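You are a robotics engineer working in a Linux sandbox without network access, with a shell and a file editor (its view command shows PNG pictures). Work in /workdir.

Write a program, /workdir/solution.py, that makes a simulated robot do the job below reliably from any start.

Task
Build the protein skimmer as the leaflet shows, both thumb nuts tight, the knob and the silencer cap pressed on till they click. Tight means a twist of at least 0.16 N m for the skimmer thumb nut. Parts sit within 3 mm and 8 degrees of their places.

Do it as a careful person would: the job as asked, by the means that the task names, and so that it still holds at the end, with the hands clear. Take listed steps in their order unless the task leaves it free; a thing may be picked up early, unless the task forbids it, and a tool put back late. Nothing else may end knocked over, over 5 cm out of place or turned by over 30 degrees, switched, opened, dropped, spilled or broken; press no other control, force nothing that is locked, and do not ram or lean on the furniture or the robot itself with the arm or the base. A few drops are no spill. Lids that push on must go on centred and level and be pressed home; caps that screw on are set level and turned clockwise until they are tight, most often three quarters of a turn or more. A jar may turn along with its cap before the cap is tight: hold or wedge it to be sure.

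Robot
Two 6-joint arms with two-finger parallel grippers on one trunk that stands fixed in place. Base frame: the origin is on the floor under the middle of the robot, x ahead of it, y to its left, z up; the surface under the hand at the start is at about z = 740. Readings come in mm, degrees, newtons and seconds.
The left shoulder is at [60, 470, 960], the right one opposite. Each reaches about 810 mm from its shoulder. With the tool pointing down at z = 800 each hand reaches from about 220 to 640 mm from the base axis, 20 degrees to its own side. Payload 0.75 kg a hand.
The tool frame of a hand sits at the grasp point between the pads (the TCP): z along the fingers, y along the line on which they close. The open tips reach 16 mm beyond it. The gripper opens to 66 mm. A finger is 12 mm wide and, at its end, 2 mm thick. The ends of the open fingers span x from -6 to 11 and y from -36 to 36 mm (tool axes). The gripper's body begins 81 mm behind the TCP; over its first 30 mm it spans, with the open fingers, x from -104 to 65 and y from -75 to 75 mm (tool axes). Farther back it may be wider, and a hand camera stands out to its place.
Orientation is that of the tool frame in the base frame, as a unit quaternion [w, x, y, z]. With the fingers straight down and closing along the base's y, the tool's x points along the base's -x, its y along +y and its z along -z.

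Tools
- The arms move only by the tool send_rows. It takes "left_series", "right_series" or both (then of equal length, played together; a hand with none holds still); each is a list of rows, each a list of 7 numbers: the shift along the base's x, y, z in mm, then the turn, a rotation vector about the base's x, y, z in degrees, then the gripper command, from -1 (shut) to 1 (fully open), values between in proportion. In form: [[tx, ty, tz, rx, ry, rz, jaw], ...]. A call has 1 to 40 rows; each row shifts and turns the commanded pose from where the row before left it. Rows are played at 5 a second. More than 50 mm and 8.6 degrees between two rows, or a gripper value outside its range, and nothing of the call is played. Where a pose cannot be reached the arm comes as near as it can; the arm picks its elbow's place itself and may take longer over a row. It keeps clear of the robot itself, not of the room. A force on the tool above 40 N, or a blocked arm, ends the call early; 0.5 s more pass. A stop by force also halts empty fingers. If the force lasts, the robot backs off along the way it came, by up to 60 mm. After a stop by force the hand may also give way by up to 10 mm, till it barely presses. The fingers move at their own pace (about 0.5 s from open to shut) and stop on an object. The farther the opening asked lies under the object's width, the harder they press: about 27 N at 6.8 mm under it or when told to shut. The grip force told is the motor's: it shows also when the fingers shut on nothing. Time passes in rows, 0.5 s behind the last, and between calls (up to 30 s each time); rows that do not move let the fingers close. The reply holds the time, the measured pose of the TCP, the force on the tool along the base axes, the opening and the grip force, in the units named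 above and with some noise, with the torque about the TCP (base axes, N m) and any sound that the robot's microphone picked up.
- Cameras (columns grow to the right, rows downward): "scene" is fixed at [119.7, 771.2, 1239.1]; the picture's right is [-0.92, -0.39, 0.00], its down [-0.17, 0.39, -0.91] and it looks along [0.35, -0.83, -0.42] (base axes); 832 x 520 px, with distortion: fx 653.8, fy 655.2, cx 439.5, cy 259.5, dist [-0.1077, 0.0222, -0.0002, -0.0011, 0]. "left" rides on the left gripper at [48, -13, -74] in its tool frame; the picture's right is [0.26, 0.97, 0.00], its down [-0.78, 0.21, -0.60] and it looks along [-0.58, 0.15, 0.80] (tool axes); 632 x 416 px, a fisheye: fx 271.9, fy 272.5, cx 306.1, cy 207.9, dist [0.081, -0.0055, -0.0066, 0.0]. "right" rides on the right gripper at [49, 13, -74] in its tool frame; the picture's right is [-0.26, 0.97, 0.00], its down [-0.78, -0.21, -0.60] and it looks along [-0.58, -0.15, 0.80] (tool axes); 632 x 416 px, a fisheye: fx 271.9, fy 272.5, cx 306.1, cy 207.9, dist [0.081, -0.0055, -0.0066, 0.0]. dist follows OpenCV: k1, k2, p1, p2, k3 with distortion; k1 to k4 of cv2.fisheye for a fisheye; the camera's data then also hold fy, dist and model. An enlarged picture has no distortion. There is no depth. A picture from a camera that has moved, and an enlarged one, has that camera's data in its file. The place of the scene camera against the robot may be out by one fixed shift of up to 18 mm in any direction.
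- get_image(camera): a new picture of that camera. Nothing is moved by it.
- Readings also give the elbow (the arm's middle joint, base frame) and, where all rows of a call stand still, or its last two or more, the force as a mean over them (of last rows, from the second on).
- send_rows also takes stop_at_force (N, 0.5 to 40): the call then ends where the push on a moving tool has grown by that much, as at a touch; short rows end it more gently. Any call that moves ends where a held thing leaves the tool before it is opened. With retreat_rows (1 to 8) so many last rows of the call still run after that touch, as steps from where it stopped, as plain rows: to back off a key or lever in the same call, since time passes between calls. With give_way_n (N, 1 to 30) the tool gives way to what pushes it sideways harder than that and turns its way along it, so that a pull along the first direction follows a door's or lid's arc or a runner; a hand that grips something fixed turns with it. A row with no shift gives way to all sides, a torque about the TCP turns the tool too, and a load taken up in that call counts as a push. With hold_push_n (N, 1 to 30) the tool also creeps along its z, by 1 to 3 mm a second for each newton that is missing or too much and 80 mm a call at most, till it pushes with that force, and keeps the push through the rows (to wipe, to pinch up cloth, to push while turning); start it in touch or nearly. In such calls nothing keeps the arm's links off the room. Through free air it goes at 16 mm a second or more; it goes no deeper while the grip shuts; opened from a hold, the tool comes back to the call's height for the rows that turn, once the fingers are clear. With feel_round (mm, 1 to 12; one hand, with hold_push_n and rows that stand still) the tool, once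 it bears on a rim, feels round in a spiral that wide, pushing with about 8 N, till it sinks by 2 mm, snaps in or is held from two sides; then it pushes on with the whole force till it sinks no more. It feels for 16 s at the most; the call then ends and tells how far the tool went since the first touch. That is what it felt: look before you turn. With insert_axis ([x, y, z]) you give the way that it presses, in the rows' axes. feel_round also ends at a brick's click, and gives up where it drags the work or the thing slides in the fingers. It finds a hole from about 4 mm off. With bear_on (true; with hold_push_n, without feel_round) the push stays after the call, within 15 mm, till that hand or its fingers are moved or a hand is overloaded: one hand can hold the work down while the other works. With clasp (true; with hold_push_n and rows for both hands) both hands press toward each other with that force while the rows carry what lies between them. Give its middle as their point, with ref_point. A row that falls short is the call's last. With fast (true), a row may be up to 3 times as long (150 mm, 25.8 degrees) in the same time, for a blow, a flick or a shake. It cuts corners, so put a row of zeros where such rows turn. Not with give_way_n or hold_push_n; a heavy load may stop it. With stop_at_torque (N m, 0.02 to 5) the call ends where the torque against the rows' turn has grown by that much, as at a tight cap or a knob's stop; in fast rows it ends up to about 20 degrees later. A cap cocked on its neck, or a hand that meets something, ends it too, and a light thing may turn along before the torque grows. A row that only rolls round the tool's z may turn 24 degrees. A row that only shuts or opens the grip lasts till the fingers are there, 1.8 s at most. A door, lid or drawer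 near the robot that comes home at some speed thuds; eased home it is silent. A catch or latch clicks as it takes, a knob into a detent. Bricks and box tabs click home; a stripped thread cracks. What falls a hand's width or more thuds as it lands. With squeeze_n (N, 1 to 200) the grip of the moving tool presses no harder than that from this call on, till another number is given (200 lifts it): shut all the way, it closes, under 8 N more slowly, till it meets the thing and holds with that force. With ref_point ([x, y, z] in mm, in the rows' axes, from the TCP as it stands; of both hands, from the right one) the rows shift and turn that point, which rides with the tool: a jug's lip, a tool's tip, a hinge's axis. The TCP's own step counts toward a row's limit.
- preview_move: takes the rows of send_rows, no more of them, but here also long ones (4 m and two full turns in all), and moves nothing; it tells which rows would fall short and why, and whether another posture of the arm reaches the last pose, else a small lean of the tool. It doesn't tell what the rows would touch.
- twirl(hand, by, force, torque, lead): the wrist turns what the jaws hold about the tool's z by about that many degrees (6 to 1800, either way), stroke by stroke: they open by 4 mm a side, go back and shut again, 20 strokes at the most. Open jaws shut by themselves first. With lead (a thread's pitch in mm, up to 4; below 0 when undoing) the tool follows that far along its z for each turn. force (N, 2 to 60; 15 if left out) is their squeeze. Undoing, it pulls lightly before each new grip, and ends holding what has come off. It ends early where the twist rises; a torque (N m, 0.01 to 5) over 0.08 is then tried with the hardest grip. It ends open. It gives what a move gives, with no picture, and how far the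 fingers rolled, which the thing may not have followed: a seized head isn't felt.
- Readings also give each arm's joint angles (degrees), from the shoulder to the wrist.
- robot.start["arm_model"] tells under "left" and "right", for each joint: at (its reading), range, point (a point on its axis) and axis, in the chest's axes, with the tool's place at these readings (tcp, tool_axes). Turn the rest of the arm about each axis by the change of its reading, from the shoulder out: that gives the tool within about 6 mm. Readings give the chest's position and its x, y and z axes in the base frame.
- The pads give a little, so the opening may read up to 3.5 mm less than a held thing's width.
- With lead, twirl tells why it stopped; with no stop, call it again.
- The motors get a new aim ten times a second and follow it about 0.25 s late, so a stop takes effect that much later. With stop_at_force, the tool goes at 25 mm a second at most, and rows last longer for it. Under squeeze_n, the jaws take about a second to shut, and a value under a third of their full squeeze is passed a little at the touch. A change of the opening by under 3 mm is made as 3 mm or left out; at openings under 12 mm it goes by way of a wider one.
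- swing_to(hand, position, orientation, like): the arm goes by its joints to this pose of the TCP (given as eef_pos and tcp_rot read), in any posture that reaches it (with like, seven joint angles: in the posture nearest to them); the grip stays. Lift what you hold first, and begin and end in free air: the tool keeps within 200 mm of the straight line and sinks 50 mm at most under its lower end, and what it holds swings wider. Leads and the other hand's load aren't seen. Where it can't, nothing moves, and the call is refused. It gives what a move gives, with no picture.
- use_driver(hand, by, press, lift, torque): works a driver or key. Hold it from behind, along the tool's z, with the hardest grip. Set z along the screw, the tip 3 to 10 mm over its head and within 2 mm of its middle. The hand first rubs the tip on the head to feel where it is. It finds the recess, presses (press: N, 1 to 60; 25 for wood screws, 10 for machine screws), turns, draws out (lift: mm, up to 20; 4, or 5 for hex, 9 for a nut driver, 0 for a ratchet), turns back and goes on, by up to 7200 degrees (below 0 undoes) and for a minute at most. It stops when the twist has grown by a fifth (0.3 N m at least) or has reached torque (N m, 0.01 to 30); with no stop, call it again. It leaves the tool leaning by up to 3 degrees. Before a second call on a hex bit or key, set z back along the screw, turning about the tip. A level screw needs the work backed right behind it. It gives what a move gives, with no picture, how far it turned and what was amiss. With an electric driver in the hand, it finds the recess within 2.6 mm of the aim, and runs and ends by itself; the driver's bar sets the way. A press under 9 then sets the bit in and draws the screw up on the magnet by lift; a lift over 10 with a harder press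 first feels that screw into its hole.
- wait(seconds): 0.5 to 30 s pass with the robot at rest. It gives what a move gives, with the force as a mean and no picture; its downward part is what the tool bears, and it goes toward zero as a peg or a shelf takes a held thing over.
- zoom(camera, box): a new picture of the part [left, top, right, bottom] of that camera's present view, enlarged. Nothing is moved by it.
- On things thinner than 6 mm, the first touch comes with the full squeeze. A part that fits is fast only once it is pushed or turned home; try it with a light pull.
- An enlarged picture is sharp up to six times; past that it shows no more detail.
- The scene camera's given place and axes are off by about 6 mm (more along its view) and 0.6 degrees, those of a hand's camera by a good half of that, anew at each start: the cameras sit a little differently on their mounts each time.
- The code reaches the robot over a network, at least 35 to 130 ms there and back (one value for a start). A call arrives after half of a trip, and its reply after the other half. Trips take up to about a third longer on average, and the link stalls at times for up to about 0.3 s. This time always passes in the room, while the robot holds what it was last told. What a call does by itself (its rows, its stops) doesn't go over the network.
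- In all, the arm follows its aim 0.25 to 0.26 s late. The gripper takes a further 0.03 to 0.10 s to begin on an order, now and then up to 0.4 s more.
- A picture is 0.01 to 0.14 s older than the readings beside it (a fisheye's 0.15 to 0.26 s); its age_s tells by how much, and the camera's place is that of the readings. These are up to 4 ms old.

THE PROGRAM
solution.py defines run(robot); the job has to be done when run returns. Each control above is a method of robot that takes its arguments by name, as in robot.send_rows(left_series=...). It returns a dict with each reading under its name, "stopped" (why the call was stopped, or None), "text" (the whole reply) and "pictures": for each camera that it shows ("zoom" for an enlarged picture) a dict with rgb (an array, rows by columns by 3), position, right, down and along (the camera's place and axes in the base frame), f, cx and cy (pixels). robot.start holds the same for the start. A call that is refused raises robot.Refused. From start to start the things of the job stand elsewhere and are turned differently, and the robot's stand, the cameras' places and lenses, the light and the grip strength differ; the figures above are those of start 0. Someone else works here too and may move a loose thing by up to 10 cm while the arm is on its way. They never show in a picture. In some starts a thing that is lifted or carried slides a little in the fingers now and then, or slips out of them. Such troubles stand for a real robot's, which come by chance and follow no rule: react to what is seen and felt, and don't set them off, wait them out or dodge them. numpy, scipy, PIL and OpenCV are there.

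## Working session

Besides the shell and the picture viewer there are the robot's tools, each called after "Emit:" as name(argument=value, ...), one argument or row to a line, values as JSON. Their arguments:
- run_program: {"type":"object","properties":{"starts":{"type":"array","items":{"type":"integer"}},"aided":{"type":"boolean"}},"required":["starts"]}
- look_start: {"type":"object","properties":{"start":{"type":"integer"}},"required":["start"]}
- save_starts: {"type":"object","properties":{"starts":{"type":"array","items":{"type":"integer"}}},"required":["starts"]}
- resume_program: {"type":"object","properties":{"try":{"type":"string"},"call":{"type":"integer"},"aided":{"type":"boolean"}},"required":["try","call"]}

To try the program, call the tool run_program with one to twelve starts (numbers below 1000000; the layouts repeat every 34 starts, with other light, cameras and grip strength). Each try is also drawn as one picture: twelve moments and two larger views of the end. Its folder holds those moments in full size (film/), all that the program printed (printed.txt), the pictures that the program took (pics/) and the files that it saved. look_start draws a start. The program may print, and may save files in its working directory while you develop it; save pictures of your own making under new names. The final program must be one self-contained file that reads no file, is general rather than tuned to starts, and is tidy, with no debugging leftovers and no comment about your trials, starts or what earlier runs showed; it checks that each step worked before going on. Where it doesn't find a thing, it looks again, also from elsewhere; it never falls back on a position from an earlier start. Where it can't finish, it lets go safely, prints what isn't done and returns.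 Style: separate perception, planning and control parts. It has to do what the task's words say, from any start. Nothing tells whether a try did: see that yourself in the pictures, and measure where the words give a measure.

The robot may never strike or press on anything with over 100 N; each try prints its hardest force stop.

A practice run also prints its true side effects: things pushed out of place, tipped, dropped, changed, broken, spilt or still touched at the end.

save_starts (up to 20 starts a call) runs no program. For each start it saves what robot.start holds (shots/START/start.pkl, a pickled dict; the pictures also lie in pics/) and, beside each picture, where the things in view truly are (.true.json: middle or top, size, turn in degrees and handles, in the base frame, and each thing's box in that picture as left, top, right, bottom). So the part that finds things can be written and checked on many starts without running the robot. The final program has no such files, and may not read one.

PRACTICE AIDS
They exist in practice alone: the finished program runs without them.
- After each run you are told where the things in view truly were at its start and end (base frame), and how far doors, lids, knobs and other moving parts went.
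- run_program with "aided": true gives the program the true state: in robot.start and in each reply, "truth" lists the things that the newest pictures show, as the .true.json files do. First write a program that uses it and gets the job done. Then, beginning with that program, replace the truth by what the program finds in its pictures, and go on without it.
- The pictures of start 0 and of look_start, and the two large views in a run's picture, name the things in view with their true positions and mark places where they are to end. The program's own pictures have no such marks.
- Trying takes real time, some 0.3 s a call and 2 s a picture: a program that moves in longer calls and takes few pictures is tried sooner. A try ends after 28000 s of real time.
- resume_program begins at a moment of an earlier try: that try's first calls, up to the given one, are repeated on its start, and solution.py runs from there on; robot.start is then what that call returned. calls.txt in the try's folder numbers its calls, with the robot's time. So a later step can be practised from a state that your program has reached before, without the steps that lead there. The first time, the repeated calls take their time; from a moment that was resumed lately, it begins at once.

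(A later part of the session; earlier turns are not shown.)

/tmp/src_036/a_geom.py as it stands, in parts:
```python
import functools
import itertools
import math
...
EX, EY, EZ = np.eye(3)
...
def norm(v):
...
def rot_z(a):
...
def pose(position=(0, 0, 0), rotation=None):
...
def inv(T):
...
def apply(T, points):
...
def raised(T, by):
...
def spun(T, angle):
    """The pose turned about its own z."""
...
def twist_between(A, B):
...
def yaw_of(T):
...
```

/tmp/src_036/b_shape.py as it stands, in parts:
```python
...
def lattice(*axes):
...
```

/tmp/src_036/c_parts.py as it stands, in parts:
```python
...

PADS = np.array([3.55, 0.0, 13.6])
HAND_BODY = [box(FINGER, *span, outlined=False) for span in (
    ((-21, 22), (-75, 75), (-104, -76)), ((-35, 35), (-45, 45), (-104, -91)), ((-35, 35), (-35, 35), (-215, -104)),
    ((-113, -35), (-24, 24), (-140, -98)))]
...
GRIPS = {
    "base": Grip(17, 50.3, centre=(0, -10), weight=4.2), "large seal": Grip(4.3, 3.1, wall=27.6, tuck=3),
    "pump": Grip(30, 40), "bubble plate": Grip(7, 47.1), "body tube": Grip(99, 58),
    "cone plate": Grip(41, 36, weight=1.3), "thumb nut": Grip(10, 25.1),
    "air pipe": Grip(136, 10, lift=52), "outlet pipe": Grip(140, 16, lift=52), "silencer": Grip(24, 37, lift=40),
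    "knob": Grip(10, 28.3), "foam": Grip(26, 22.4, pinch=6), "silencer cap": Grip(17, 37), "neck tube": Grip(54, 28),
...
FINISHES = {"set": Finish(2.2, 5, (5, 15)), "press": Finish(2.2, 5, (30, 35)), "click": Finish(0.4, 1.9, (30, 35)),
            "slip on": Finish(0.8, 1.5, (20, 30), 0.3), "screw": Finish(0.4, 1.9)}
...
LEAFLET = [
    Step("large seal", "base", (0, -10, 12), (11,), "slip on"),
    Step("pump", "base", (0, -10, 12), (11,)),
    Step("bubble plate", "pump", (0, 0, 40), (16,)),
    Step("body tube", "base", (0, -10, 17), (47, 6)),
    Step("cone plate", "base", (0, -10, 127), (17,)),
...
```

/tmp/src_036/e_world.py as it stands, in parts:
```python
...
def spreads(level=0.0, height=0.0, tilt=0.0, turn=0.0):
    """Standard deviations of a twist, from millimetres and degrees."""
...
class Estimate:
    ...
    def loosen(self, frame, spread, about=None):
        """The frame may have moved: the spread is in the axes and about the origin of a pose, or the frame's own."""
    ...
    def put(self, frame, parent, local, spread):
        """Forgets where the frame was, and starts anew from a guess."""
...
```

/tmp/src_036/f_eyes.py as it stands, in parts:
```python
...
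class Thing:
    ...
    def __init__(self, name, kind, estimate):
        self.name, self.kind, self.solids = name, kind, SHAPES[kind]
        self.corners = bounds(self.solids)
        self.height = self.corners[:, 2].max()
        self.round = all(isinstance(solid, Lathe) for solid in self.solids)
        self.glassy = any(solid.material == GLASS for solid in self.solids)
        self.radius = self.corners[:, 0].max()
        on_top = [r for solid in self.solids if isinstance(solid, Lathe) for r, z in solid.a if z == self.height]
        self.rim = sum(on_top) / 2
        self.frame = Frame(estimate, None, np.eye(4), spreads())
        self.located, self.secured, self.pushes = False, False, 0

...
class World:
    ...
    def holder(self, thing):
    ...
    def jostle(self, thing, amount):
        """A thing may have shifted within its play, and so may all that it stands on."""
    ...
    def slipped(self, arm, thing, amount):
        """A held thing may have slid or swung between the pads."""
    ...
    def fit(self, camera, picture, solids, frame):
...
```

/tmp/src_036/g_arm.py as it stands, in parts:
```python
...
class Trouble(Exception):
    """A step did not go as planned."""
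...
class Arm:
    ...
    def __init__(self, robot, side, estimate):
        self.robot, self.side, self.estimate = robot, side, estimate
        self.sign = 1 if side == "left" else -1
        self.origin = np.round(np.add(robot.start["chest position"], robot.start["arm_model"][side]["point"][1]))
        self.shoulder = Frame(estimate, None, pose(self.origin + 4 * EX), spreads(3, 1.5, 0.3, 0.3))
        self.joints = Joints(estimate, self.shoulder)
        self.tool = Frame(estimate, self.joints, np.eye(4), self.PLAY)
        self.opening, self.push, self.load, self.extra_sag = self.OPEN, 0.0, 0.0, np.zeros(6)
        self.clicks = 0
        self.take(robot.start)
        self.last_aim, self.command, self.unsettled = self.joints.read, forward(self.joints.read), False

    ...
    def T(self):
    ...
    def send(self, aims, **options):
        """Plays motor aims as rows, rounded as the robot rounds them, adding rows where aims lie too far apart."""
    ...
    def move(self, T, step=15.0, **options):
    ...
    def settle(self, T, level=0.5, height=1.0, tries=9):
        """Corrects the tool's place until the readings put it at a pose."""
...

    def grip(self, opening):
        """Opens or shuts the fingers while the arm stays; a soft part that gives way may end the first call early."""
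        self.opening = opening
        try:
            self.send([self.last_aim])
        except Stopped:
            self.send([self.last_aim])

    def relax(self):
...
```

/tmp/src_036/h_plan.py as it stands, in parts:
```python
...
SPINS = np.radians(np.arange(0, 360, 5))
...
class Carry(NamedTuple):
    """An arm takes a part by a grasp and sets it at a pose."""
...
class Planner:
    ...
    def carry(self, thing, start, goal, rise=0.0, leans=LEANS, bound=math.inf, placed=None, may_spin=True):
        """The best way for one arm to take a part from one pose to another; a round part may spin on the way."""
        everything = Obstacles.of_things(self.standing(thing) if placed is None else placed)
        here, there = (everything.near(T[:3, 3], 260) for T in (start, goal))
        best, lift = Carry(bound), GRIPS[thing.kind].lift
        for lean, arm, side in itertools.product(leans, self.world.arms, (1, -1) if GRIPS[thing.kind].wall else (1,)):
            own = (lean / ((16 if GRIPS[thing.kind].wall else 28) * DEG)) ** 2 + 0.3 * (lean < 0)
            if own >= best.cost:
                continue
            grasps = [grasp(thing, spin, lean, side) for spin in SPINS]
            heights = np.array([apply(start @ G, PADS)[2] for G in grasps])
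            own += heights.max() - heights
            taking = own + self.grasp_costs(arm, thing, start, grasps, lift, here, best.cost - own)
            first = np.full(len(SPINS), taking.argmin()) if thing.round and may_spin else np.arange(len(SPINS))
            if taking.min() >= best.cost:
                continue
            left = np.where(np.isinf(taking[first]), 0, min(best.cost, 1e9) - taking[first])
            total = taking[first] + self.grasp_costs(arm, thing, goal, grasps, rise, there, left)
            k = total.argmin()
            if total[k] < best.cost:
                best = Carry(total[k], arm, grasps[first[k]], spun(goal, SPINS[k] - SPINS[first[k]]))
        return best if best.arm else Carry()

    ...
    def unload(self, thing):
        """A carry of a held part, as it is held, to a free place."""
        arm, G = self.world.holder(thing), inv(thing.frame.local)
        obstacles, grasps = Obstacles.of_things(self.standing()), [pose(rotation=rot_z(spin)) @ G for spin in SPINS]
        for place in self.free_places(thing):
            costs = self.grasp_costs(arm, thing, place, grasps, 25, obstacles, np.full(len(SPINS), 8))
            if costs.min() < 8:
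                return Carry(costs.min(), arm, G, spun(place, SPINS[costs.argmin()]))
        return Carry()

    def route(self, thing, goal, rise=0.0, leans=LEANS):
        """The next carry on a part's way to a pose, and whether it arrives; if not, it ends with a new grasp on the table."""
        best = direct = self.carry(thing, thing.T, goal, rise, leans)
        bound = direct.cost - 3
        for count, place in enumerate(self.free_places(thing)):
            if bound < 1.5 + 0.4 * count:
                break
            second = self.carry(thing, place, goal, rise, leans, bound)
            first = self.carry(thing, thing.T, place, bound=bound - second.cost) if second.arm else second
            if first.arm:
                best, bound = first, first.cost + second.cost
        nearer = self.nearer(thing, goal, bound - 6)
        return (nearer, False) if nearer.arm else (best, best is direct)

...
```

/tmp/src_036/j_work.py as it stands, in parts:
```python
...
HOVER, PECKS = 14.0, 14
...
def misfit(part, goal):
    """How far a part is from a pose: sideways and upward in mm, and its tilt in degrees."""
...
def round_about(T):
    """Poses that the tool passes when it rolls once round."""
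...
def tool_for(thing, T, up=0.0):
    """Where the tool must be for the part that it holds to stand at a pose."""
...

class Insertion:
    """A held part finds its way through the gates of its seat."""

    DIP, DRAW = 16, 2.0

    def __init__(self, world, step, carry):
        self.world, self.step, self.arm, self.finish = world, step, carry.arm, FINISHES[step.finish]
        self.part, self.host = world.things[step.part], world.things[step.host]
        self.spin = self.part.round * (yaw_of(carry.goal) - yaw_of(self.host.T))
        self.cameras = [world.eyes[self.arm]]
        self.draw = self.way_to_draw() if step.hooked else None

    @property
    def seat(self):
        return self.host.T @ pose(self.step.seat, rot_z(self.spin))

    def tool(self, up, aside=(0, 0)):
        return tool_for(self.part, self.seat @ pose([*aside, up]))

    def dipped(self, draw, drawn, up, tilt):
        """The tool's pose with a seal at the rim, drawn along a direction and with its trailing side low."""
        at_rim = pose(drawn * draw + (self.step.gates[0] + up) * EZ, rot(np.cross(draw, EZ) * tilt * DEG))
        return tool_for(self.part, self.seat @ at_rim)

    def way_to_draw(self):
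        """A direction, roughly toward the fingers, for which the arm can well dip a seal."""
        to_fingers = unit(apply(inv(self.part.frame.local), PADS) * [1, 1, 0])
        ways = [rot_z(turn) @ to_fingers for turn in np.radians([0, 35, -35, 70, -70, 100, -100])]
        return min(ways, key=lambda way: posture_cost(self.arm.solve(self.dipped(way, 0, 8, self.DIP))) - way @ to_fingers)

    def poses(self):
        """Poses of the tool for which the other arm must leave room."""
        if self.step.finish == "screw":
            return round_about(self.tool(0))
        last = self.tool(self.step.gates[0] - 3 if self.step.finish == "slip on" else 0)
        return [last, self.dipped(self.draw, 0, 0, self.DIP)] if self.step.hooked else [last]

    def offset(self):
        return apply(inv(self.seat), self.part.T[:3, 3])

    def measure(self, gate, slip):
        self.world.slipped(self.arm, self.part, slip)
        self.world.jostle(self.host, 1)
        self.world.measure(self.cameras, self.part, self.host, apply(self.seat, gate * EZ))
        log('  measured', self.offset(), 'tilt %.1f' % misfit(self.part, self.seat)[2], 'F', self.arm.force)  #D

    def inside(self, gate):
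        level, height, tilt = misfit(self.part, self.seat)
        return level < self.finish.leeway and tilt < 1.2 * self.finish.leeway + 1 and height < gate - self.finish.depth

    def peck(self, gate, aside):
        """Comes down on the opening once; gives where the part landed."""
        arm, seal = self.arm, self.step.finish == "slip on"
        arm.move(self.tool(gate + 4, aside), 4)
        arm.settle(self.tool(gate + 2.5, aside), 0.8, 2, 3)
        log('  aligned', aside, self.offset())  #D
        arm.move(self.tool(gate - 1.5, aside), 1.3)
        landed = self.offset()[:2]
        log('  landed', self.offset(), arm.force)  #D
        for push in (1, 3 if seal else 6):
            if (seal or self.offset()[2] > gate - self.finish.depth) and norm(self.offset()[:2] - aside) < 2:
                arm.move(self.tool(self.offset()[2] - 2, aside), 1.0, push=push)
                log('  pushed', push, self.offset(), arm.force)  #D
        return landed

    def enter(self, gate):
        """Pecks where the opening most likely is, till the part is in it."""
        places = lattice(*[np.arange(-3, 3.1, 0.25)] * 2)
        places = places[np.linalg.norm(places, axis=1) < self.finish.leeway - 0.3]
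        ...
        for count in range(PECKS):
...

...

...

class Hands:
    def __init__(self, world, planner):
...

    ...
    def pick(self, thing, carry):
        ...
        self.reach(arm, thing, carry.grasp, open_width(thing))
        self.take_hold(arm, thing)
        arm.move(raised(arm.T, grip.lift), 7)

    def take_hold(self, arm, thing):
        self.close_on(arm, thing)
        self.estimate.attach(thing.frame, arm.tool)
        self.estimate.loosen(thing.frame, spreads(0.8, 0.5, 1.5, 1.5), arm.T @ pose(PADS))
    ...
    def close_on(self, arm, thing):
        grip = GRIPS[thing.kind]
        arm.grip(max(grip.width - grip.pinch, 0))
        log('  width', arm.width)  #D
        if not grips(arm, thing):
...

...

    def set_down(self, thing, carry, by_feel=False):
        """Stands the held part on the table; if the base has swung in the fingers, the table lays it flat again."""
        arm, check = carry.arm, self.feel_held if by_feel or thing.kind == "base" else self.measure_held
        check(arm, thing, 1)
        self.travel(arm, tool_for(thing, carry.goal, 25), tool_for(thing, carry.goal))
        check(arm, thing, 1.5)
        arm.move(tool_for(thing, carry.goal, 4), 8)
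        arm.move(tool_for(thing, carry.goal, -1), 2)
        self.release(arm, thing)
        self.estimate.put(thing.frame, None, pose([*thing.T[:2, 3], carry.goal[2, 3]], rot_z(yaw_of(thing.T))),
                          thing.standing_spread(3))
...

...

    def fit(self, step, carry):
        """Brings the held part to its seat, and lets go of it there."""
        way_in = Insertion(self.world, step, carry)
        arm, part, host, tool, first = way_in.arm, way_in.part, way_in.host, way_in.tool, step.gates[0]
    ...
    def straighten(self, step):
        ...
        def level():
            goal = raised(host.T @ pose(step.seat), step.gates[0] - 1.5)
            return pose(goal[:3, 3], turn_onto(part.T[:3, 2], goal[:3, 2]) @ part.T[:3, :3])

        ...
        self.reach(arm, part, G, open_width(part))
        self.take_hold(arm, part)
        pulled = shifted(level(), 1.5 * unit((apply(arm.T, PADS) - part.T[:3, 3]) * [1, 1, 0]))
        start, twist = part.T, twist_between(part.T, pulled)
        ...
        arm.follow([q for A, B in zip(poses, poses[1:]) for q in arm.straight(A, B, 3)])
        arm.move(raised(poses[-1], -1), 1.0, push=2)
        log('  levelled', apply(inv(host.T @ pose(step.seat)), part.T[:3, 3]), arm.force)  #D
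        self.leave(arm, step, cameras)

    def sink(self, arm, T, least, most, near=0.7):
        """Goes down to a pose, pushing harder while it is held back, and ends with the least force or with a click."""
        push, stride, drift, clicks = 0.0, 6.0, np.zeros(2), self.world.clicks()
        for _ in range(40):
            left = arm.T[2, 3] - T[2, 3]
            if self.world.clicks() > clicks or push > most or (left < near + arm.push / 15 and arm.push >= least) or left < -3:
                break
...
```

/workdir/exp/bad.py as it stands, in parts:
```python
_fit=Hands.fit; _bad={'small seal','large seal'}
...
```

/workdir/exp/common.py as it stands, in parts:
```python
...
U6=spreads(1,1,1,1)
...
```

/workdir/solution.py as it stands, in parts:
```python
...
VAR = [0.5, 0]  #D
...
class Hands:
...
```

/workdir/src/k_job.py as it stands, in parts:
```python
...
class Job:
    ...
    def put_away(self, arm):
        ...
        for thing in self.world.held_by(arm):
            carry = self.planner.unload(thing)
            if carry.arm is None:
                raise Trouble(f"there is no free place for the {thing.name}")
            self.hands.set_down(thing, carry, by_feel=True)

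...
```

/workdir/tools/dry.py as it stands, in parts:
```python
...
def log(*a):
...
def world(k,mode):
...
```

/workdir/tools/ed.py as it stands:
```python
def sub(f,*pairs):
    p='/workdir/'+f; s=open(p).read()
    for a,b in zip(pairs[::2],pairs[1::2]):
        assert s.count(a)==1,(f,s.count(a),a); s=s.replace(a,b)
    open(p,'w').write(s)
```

```bash
cd /workdir && cp -r src /tmp/src_036 && grep -n '"slip on"\|hooked\|pinch\|self.carry\b' src/*.py | grep -v 'h_plan.*self.carry' | cut -c1-170; cat tools/dry.py | head -60
```

```text
src/c_parts.py:99:    pinch: float = 66.0
src/c_parts.py:110:    "knob": Grip(10, 28.3), "foam": Grip(26, 22.4, pinch=6), "silencer cap": Grip(17, 37), "neck tube": Grip(54, 28),
src/c_parts.py:125:            "slip on": Finish(0.8, 1.5, (20, 30), 0.3), "screw": Finish(0.4, 1.9)}
src/c_parts.py:135:    hooked: bool = False
src/c_parts.py:139:    Step("large seal", "base", (0, -10, 12), (11,), "slip on"),
src/c_parts.py:153:    Step("small seal", "neck tube", (0, 0, 14), (49.6,), "slip on", hooked=True),
src/j_work.py:60:        self.draw = self.way_to_draw() if step.hooked else None
src/j_work.py:84:        last = self.tool(self.step.gates[0] - 3 if self.step.finish == "slip on" else 0)
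src/j_work.py:85:        return [last, self.dipped(self.draw, 0, 0, self.DIP)] if self.step.hooked else [last]
src/j_work.py:102:        arm, seal = self.arm, self.step.finish == "slip on"
src/j_work.py:234:        arm.grip(max(grip.width - grip.pinch, 0))
src/j_work.py:305:                (way_in.hook_on if step.hooked else way_in.enter)(gate)
src/j_work.py:308:            elif step.finish != "slip on":
src/j_work.py:323:        if step.finish == "slip on":
src/k_job.py:134:        shown = [part for step, part in zip(LEAFLET, parts) if step.finish != "slip on"]
src/k_job.py:154:        if step.finish == "slip on":
src/k_job.py:189:        self.carry, self.left = None, list(LEAFLET)
src/k_job.py:248:        self.carry = carry
src/k_job.py:255:        self.hands.set_down(thing, self.carry)
src/k_job.py:289:            caught = step.finish == "slip on" and level < 6 and height < step.gates[0] - 0.5
src/k_job.py:305:            low = step.gates[0] - 2 if step.finish == "slip on" else 0
src/k_job.py:312:        self.hands.fit(step, self.carry)
"""dry run of the whole Job with ideal arms and eyes: dry.py [m|sN] K..  (m = mirrored, sN = shuffled with seed N)"""
from lib import *
import lib, io, contextlib
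G=vars(lib)
def surveyed(k):
    for d in sorted(glob.glob('/workdir/runs/*_start*'))[::-1]:
        if int(d.split('start')[1])%34==k and os.path.exists(d+'/dbg.txt'):
            for l in open(d+'/dbg.txt'):
                if 'CHECKPOINT surveyed' in l and os.path.exists(d+'/ck_%s.pkl'%l.split()[0]): return d.split('/')[-1],int(l.split()[0])
class Fake:
    start=None; n=0
    class Refused(Exception): pass
def follow(a,path,push=0.0,**k):
    for q in path:
        if np.any(np.abs(q)>JOINT_ENDS+1e-6): OUT.append('!END')
    a.push=push
    if len(path): a.joints.read=path[-1]-a.joints.offsets; a.joints.correct()
    if push>=25: a.clicks+=1
    a.torque=np.array([0,0,0.3*(push==3)])
    if 'stop_at_torque' in k: raise Stopped('torque')
def grip(a,o): a.opening=a.width=o
def close_on(h,a,t): a.opening=0; a.width=GRIPS[t.kind].width
def sink(h,a,T,least,most,near=0.7): a.move(T,10,push=least); a.push=0
Hands.sink=sink; Arm.follow=follow; Arm.grip=grip; Hands.close_on=close_on; Arm.anchor=lambda a:None
World.look=lambda w,c,*t,**k:list(t)
def recover(J,*a):
    if sum(o.startswith('TROUBLE') for o in OUT)>2: raise RuntimeError('recover')
Job.recover=recover
OUT=[]
def log(*a):
    a=[str(x) for x in a]
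    if a[0]=='pick': OUT.append('%s:%s%s/%s'%(a[1].replace('silencer ','')[:4],a[2][0].upper(),a[3].split()[1],a[3].split()[3]))
    elif a[0]=='push' and a[3]!='lean 0' and a[3]!='lean -0': OUT.append('(%s)'%a[3][5:])
    elif a[0] in('TROUBLE','place','  in fit:'): OUT.append(' '.join(a[:3]))
G['log']=log; G['checkpoint']=lambda *a:None
screw0=Hands.screw
def screw(h,step): h.world.things[step.part].frame.local=pose(step.seat); screw0(h,step)
Hands.screw=screw
measure0=Insertion.measure
def measure(i,gate,slip):
    measure0(i,gate,slip)
    if i.step.hooked and i.offset()[2]<gate+3: i.host.frame.local=inv(i.host.frame.parent.T)@shifted(i.host.T,(i.part.T-i.host.T)[:3,3]*[1,1,0]); OUT.append('hook%.1f'%posture_cost(i.arm.solve(i.dipped(i.draw,0,8,16))))
Insertion.measure=measure
watch0=Hands.watch
def watch(h,*a):
    c=watch0(h,*a)
    if len(c)<2: OUT.append('!V')
    return c
Hands.watch=watch
def world(k,mode):
    r=Fake(); w=restore(r,*surveyed(k)); S=w.things; rng=np.random.default_rng([k,int(mode[1:] or 0)])
    for a in w.arms: a.joints.correct()
    free=[t for t in S.values() if t.frame.parent is None]
    if mode[0]=='m' or mode[0]=='s' and rng.uniform()<.5:
        for t in free: t.frame.local=pose(t.T[:3,3]*[1,-1,1],rot_z(-yaw_of(t.T)+math.pi*(t.kind in('base','cone plate'))))
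    if mode[0]=='s':
        for names in(('first nut','second nut','knob','foam','neck tube'),('pump','silencer','silencer cap'),('bubble plate','body tube','collection cup','cup lid')):
            for n,T in zip(names,rng.permutation([S[n].T for n in names])): S[n].frame.local=T
    return w
def go(k,mode):
```

```bash
cd /workdir && python3 - <<'E'
import sys,re; sys.path.insert(0,'tools')
from ed import sub
s=open('src/j_work.py').read()
a=s.index('class Insertion:'); b=s.index('class Hands:')
new='''class Insertion:
    """A held part finds its way through the gates of its seat."""

    def __init__(self, world, step):
        self.world, self.step, self.finish = world, step, FINISHES[step.finish]
        self.part, self.host = world.things[step.part], world.things[step.host]
        self.arm = world.holder(self.part)
        self.spin = self.part.round * (yaw_of(self.part.goal) - yaw_of(self.host.T))
        self.cameras = [world.eyes[self.arm]]

    @property
    def seat(self):
        return self.host.T @ pose(self.step.seat, rot_z(self.spin))

    def tool(self, up, aside=(0, 0)):
        return tool_for(self.part, self.seat @ pose([*aside, up]))

    def poses(self):
        """Poses of the tool for which the other arm must leave room."""
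        if self.step.finish == "screw":
            return round_about(self.tool(0))
        return [self.tool(self.step.gates[0] - 3 if self.step.finish == "slip on" else 0)]

    def offset(self):
        return apply(inv(self.seat), self.part.T[:3, 3])

    def measure(self, gate, slip):
        self.world.slipped(self.arm, self.part, slip)
        self.world.jostle(self.host, 1)
        self.world.measure(self.cameras, self.part, self.host, apply(self.seat, gate * EZ))
        log('  measured', self.offset(), 'tilt %.1f' % misfit(self.part, self.seat)[2], 'F', self.arm.force)  #D

    def peck(self, gate, aside):
        """Comes down on the opening once; gives where the part landed."""
        arm, seal = self.arm, self.step.finish == "slip on"
        arm.move(self.tool(gate + 4, aside), 4)
        arm.settle(self.tool(gate + 2.5, aside), 0.8, 2, 3)
        log('  aligned', aside, self.offset())  #D
        arm.move(self.tool(gate - 1.5, aside), 1.3)
        landed = self.offset()[:2]
        log('  landed', self.offset(), arm.force)  #D
        for push in (1, 3 if seal else 6):
            if (seal or self.offset()[2] > gate - self.finish.depth) and norm(self.offset()[:2] - aside) < 2:
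                arm.move(self.tool(self.offset()[2] - 2, aside), 1.0, push=push)
                log('  pushed', push, self.offset(), arm.force)  #D
        return landed

    def inside(self, gate, landed, count):
        """Whether the part is in a gate after so many pecks; it is measured if it has sunk, and now and then besides."""
        if self.offset()[2] < gate - self.finish.depth or count % 2:
            self.measure(gate, 0.8)
        level, height, tilt = misfit(self.part, self.seat)
        return level < self.finish.leeway and tilt < 1.2 * self.finish.leeway + 1 and height < gate - self.finish.depth

    def reach(self):
        return self.finish.leeway - 0.3

    def enter(self, gate):
        """Pecks where the opening most likely is, till the part is in it."""
        places = lattice(*[np.arange(-3, 3.1, 0.25)] * 2)
        places = places[np.linalg.norm(places, axis=1) < self.reach()]
        belief, drift = np.exp(-(places ** 2).sum(1) / 1.3), np.zeros(2)
        for count in range(PECKS):
            aside = places[belief.argmax()] - drift
            landed = self.peck(gate, aside)
            if self.inside(gate, landed, count):
                return
            if self.offset()[2] > gate - self.finish.depth:
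                belief *= 1 - 0.8 * np.exp(-((places - landed) ** 2).sum(1) / 1.3)
            drift += (np.clip(landed - aside, -2, 2) - drift) / min(count + 2, 4)
        raise Trouble(f"the {self.part.name} does not go in")


class InsertionOnLooseTube(Insertion):
    """A loose tube tilts under a seal that rests on its rim, so only pictures tell whether the two are in line."""

    def reach(self):
        return 0.1

    def inside(self, gate, landed, count):
        tube, upright = self.host.frame, self.host.frame.local[:3, :3]
        if norm(landed) > 1.3 + 0.07 * count and count % 3 < 2:
            return False
        self.world.estimate.loosen(tube, spreads(tilt=0.7))
        self.measure(gate, 0.8)
        level, height, tilt = misfit(self.part, self.seat)
        log('  tube', twist_between(pose((0, 0, 36), upright), tube.local) / U6, 'level %.2f' % level)  #D
        self.world.estimate.put(tube, tube.parent, pose(tube.local[:3, 3], upright), spreads(0.25, 0.15, 0.15, 0))
        return level < 0.75 + 0.05 * count and height < gate + 0.3 and tilt < 4 + 0.3 * count


def insertion(world, step):
    return (InsertionOnLooseTube if step.loose_host else Insertion)(world, step)


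'''
open('src/j_work.py','w').write(s[:a]+new+s[b:])
sub('src/j_work.py',
'''        self.take_hold(arm, thing)
        arm.move(raised(arm.T, grip.lift), 7)

    def take_hold(self, arm, thing):
        self.close_on(arm, thing)
''','''        self.take_hold(arm, thing, carry.goal)
        arm.move(raised(arm.T, grip.lift), 7)

    def take_hold(self, arm, thing, goal):
        self.close_on(arm, thing)
        thing.goal = goal
''',
'''        grip = GRIPS[thing.kind]
        arm.grip(max(grip.width - grip.pinch, 0))
''','''        arm.squeeze(GRIPS[thing.kind].force)
''',
'''    def set_down(self, thing, carry, by_feel=False):''','''    def set_down(self, thing, by_feel=False):''',
'''        arm, check = carry.arm, self.feel_held if''','''        arm, goal = self.world.holder(thing), thing.goal
        check = self.feel_held if''',
'''tool_for(thing, carry.goal, 25), tool_for(thing, carry.goal))''','''tool_for(thing, goal, 25), tool_for(thing, goal))''',
'''tool_for(thing, carry.goal, 4)''','''tool_for(thing, goal, 4)''',
'''tool_for(thing, carry.goal, -1)''','''tool_for(thing, goal, -1)''',
'''carry.goal[2, 3]]''','''goal[2, 3]]''',
'''    def fit(self, step, carry):''','''    def fit(self, step):''',
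'''Insertion(self.world, step, carry)''','''insertion(self.world, step)''',
'''(way_in.hook_on if step.hooked else way_in.enter)(gate)''','''way_in.enter(gate)''',
'''step.gates[0] - 1.5)
            return pose''','''step.gates[0] + (1 if step.loose_host else -1.5))
            return pose''',
'''        self.take_hold(arm, part)
''','''        self.take_hold(arm, part, level())
''',
'''        arm.move(raised(poses[-1], -1), 1.0, push=2)
        log('  levelled', apply(inv(host.T @ pose(step.seat)), part.T[:3, 3]), arm.force)  #D
''','''        log('  levelled', apply(inv(host.T @ pose(step.seat)), part.T[:3, 3]), arm.force)  #D
        if step.loose_host:
            way_in = insertion(self.world, step)
            way_in.cameras = cameras
            way_in.measure(step.gates[0], 2)
            way_in.enter(step.gates[0])
        else:
            arm.move(raised(poses[-1], -1), 1.0, push=2)
''')
sub('src/c_parts.py','    pinch: float = 66.0\n','    force: float = FULL_SQUEEZE\n','pinch=6','force=12','    hooked: bool = False','    loose_host: bool = False','hooked=True','loose_host=True',
'PADS = np.array([3.55, 0.0, 13.6])\n','PADS = np.array([3.55, 0.0, 13.6])\nFULL_SQUEEZE = 200\n')
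sub('src/f_eyes.py','self.located, self.secured, self.pushes = False, False, 0','self.located, self.secured, self.pushes, self.goal = False, False, 0, None')
sub('src/k_job.py','self.carry, self.left = None, list(LEAFLET)','self.left = list(LEAFLET)','        self.carry = carry\n','','self.hands.set_down(thing, self.carry)','self.hands.set_down(thing)','self.hands.fit(step, self.carry)','self.hands.fit(step)',
'''            carry = self.planner.unload(thing)
            if carry.arm is None:
                raise Trouble(f"there is no free place for the {thing.name}")
            self.hands.set_down(thing, carry, by_feel=True)''','''            thing.goal = self.planner.unload(thing)
            if thing.goal is None:
                raise Trouble(f"there is no free place for the {thing.name}")
            self.hands.set_down(thing, by_feel=True)''')
sub('src/h_plan.py','"""A carry of a held part, as it is held, to a free place."""','"""A free place for a held part, as it is held; or None."""',
'''                return Carry(costs.min(), arm, G, spun(place, SPINS[costs.argmin()]))
        return Carry()''','''                return spun(place, SPINS[costs.argmin()])
        return None''')
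sub('src/g_arm.py','''    def grip(self, opening):
        """Opens or shuts the fingers while the arm stays; a soft part that gives way may end the first call early."""
        self.opening = opening
        try:
            self.send([self.last_aim])
        except Stopped:
            self.send([self.last_aim])
''','''    def grip(self, opening, **options):
        """Opens or shuts the fingers while the arm stays; a soft part that gives way may end the first calls early."""
        self.opening = opening
        for _ in range(3):
            with contextlib.suppress(Stopped):
                return self.send([self.last_aim], **options)
        return self.send([self.last_aim], **options)

    def squeeze(self, force):
        """Shuts the fingers with at most some force."""
        self.grip(0, **({} if force == self.most_squeeze else {"squeeze_n": force}))
        self.most_squeeze = force
''','        self.clicks = 0\n','        self.clicks, self.most_squeeze = 0, FULL_SQUEEZE\n')
sub('src/a_geom.py','import functools\n','import contextlib\nimport functools\n')
d=open('tools/dry.py').read(); a=d.index('measure0=Insertion'); b=d.index('watch0=Hands'); open('tools/dry.py','w').write(d[:a]+d[b:])
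E
head -30 src/a_geom.py; cat exp/bad.py exp/full.py tools/mk.sh; sh tools/mk.sh exp/full.py; time python3 tools/dry.py 0 4
```

```text
import contextlib
import functools
import itertools
import math
from typing import NamedTuple

import cv2
import numpy as np
from scipy.spatial import ConvexHull, cKDTree

# ======================================================================
# Geometry and kinematics
# ======================================================================

EX, EY, EZ = np.eye(3)
DEG = math.pi / 180


def unit(v):
    v = np.asarray(v, float)
    return v / np.maximum(np.linalg.norm(v, axis=-1, keepdims=True), 1e-12)


def norm(v):
    return float(np.linalg.norm(v))


def rot(vector):
    """Rotation matrix of a rotation vector in radians."""
    return cv2.Rodrigues(np.asarray(vector, float).reshape(3, 1))[0]
_fit=Hands.fit; _bad={'small seal','large seal'}
def fit_bad(h,step,carry):
    r=carry.arm.robot; rng=np.random.default_rng(int(r.start['left_eef_pos'][0]*10)+len(_bad))
    if step.part in _bad:
        _bad.discard(step.part); a=rng.uniform(0,6.28); d=rng.uniform(1.8,2.8)
        if rng.uniform()<0.5: VAR[1]=(d*math.cos(a),d*math.sin(a)); log('BAD',step.part)
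    try: _fit(h,step,carry)
    finally: VAR[1]=0
Hands.fit=fit_bad
def main(r):
    import builtins
    def say(*a,**k):
        builtins.print(*a,**k)
        if 'file' not in k and str(a[0]).startswith(('Giving','Not done','The skimmer is')): log('GAVE UP' if str(a[0])[0]!='T' else 'ALL DONE',*a)
    globals()['print']=say
    real_run(r)
cd /workdir; cat src/*.py exp/common.py "$@" > solution.py
0 p ok 27s place [320. -60.] -90 bubb:R0/0.0 bubb:R0/0.1 firs:L14/0.5 firs:L0/0.1
4 p ok 30s place [320.   0.] 90 foam:R14/0.3 neck:R0/0.0 firs:L-35/2.9 firs:R0/0.3 foam:R0/0.6 neck:R7/0.1 (7)
real	0m57.220s
user	0m57.176s
sys	0m0.084s
```

```bash
cd /workdir && python3 - <<'E'
import sys,re; sys.path.insert(0,'tools')
from ed import sub
sub('src/h_plan.py','((16 if GRIPS','((13 if GRIPS',
'''        bound = direct.cost - 3
''','''        bound = direct.cost - 3 if thing.height < 8 * thing.radius else 0
''')
open('exp/bad.py','w').write('''_fit=Hands.fit; _bad={'small seal'}
def fit_bad(h,step):
    r=h.world.arms[0].robot; rng=np.random.default_rng(int(r.start['left_eef_pos'][0]*10)+len(_bad))
    if step.part in _bad:
        _bad.discard(step.part); a=rng.uniform(0,6.28); d=rng.uniform(1.8,2.8)
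        if rng.uniform()<0.4: VAR[1]=(d*math.cos(a),d*math.sin(a)); log('BAD',step.part)
    try: _fit(h,step)
    finally: VAR[1]=0
Hands.fit=fit_bad
''')
E
sh tools/mk.sh exp/bad.py exp/full.py; python3 -c "import ast;ast.parse(open('solution.py').read())"; python3 -m pyflakes solution.py 2>/dev/null | head; df -h /workdir | tail -1; du -sh runs
```

```text
/dev/vda        252G   18G   64G  22% /
16G	runs
```

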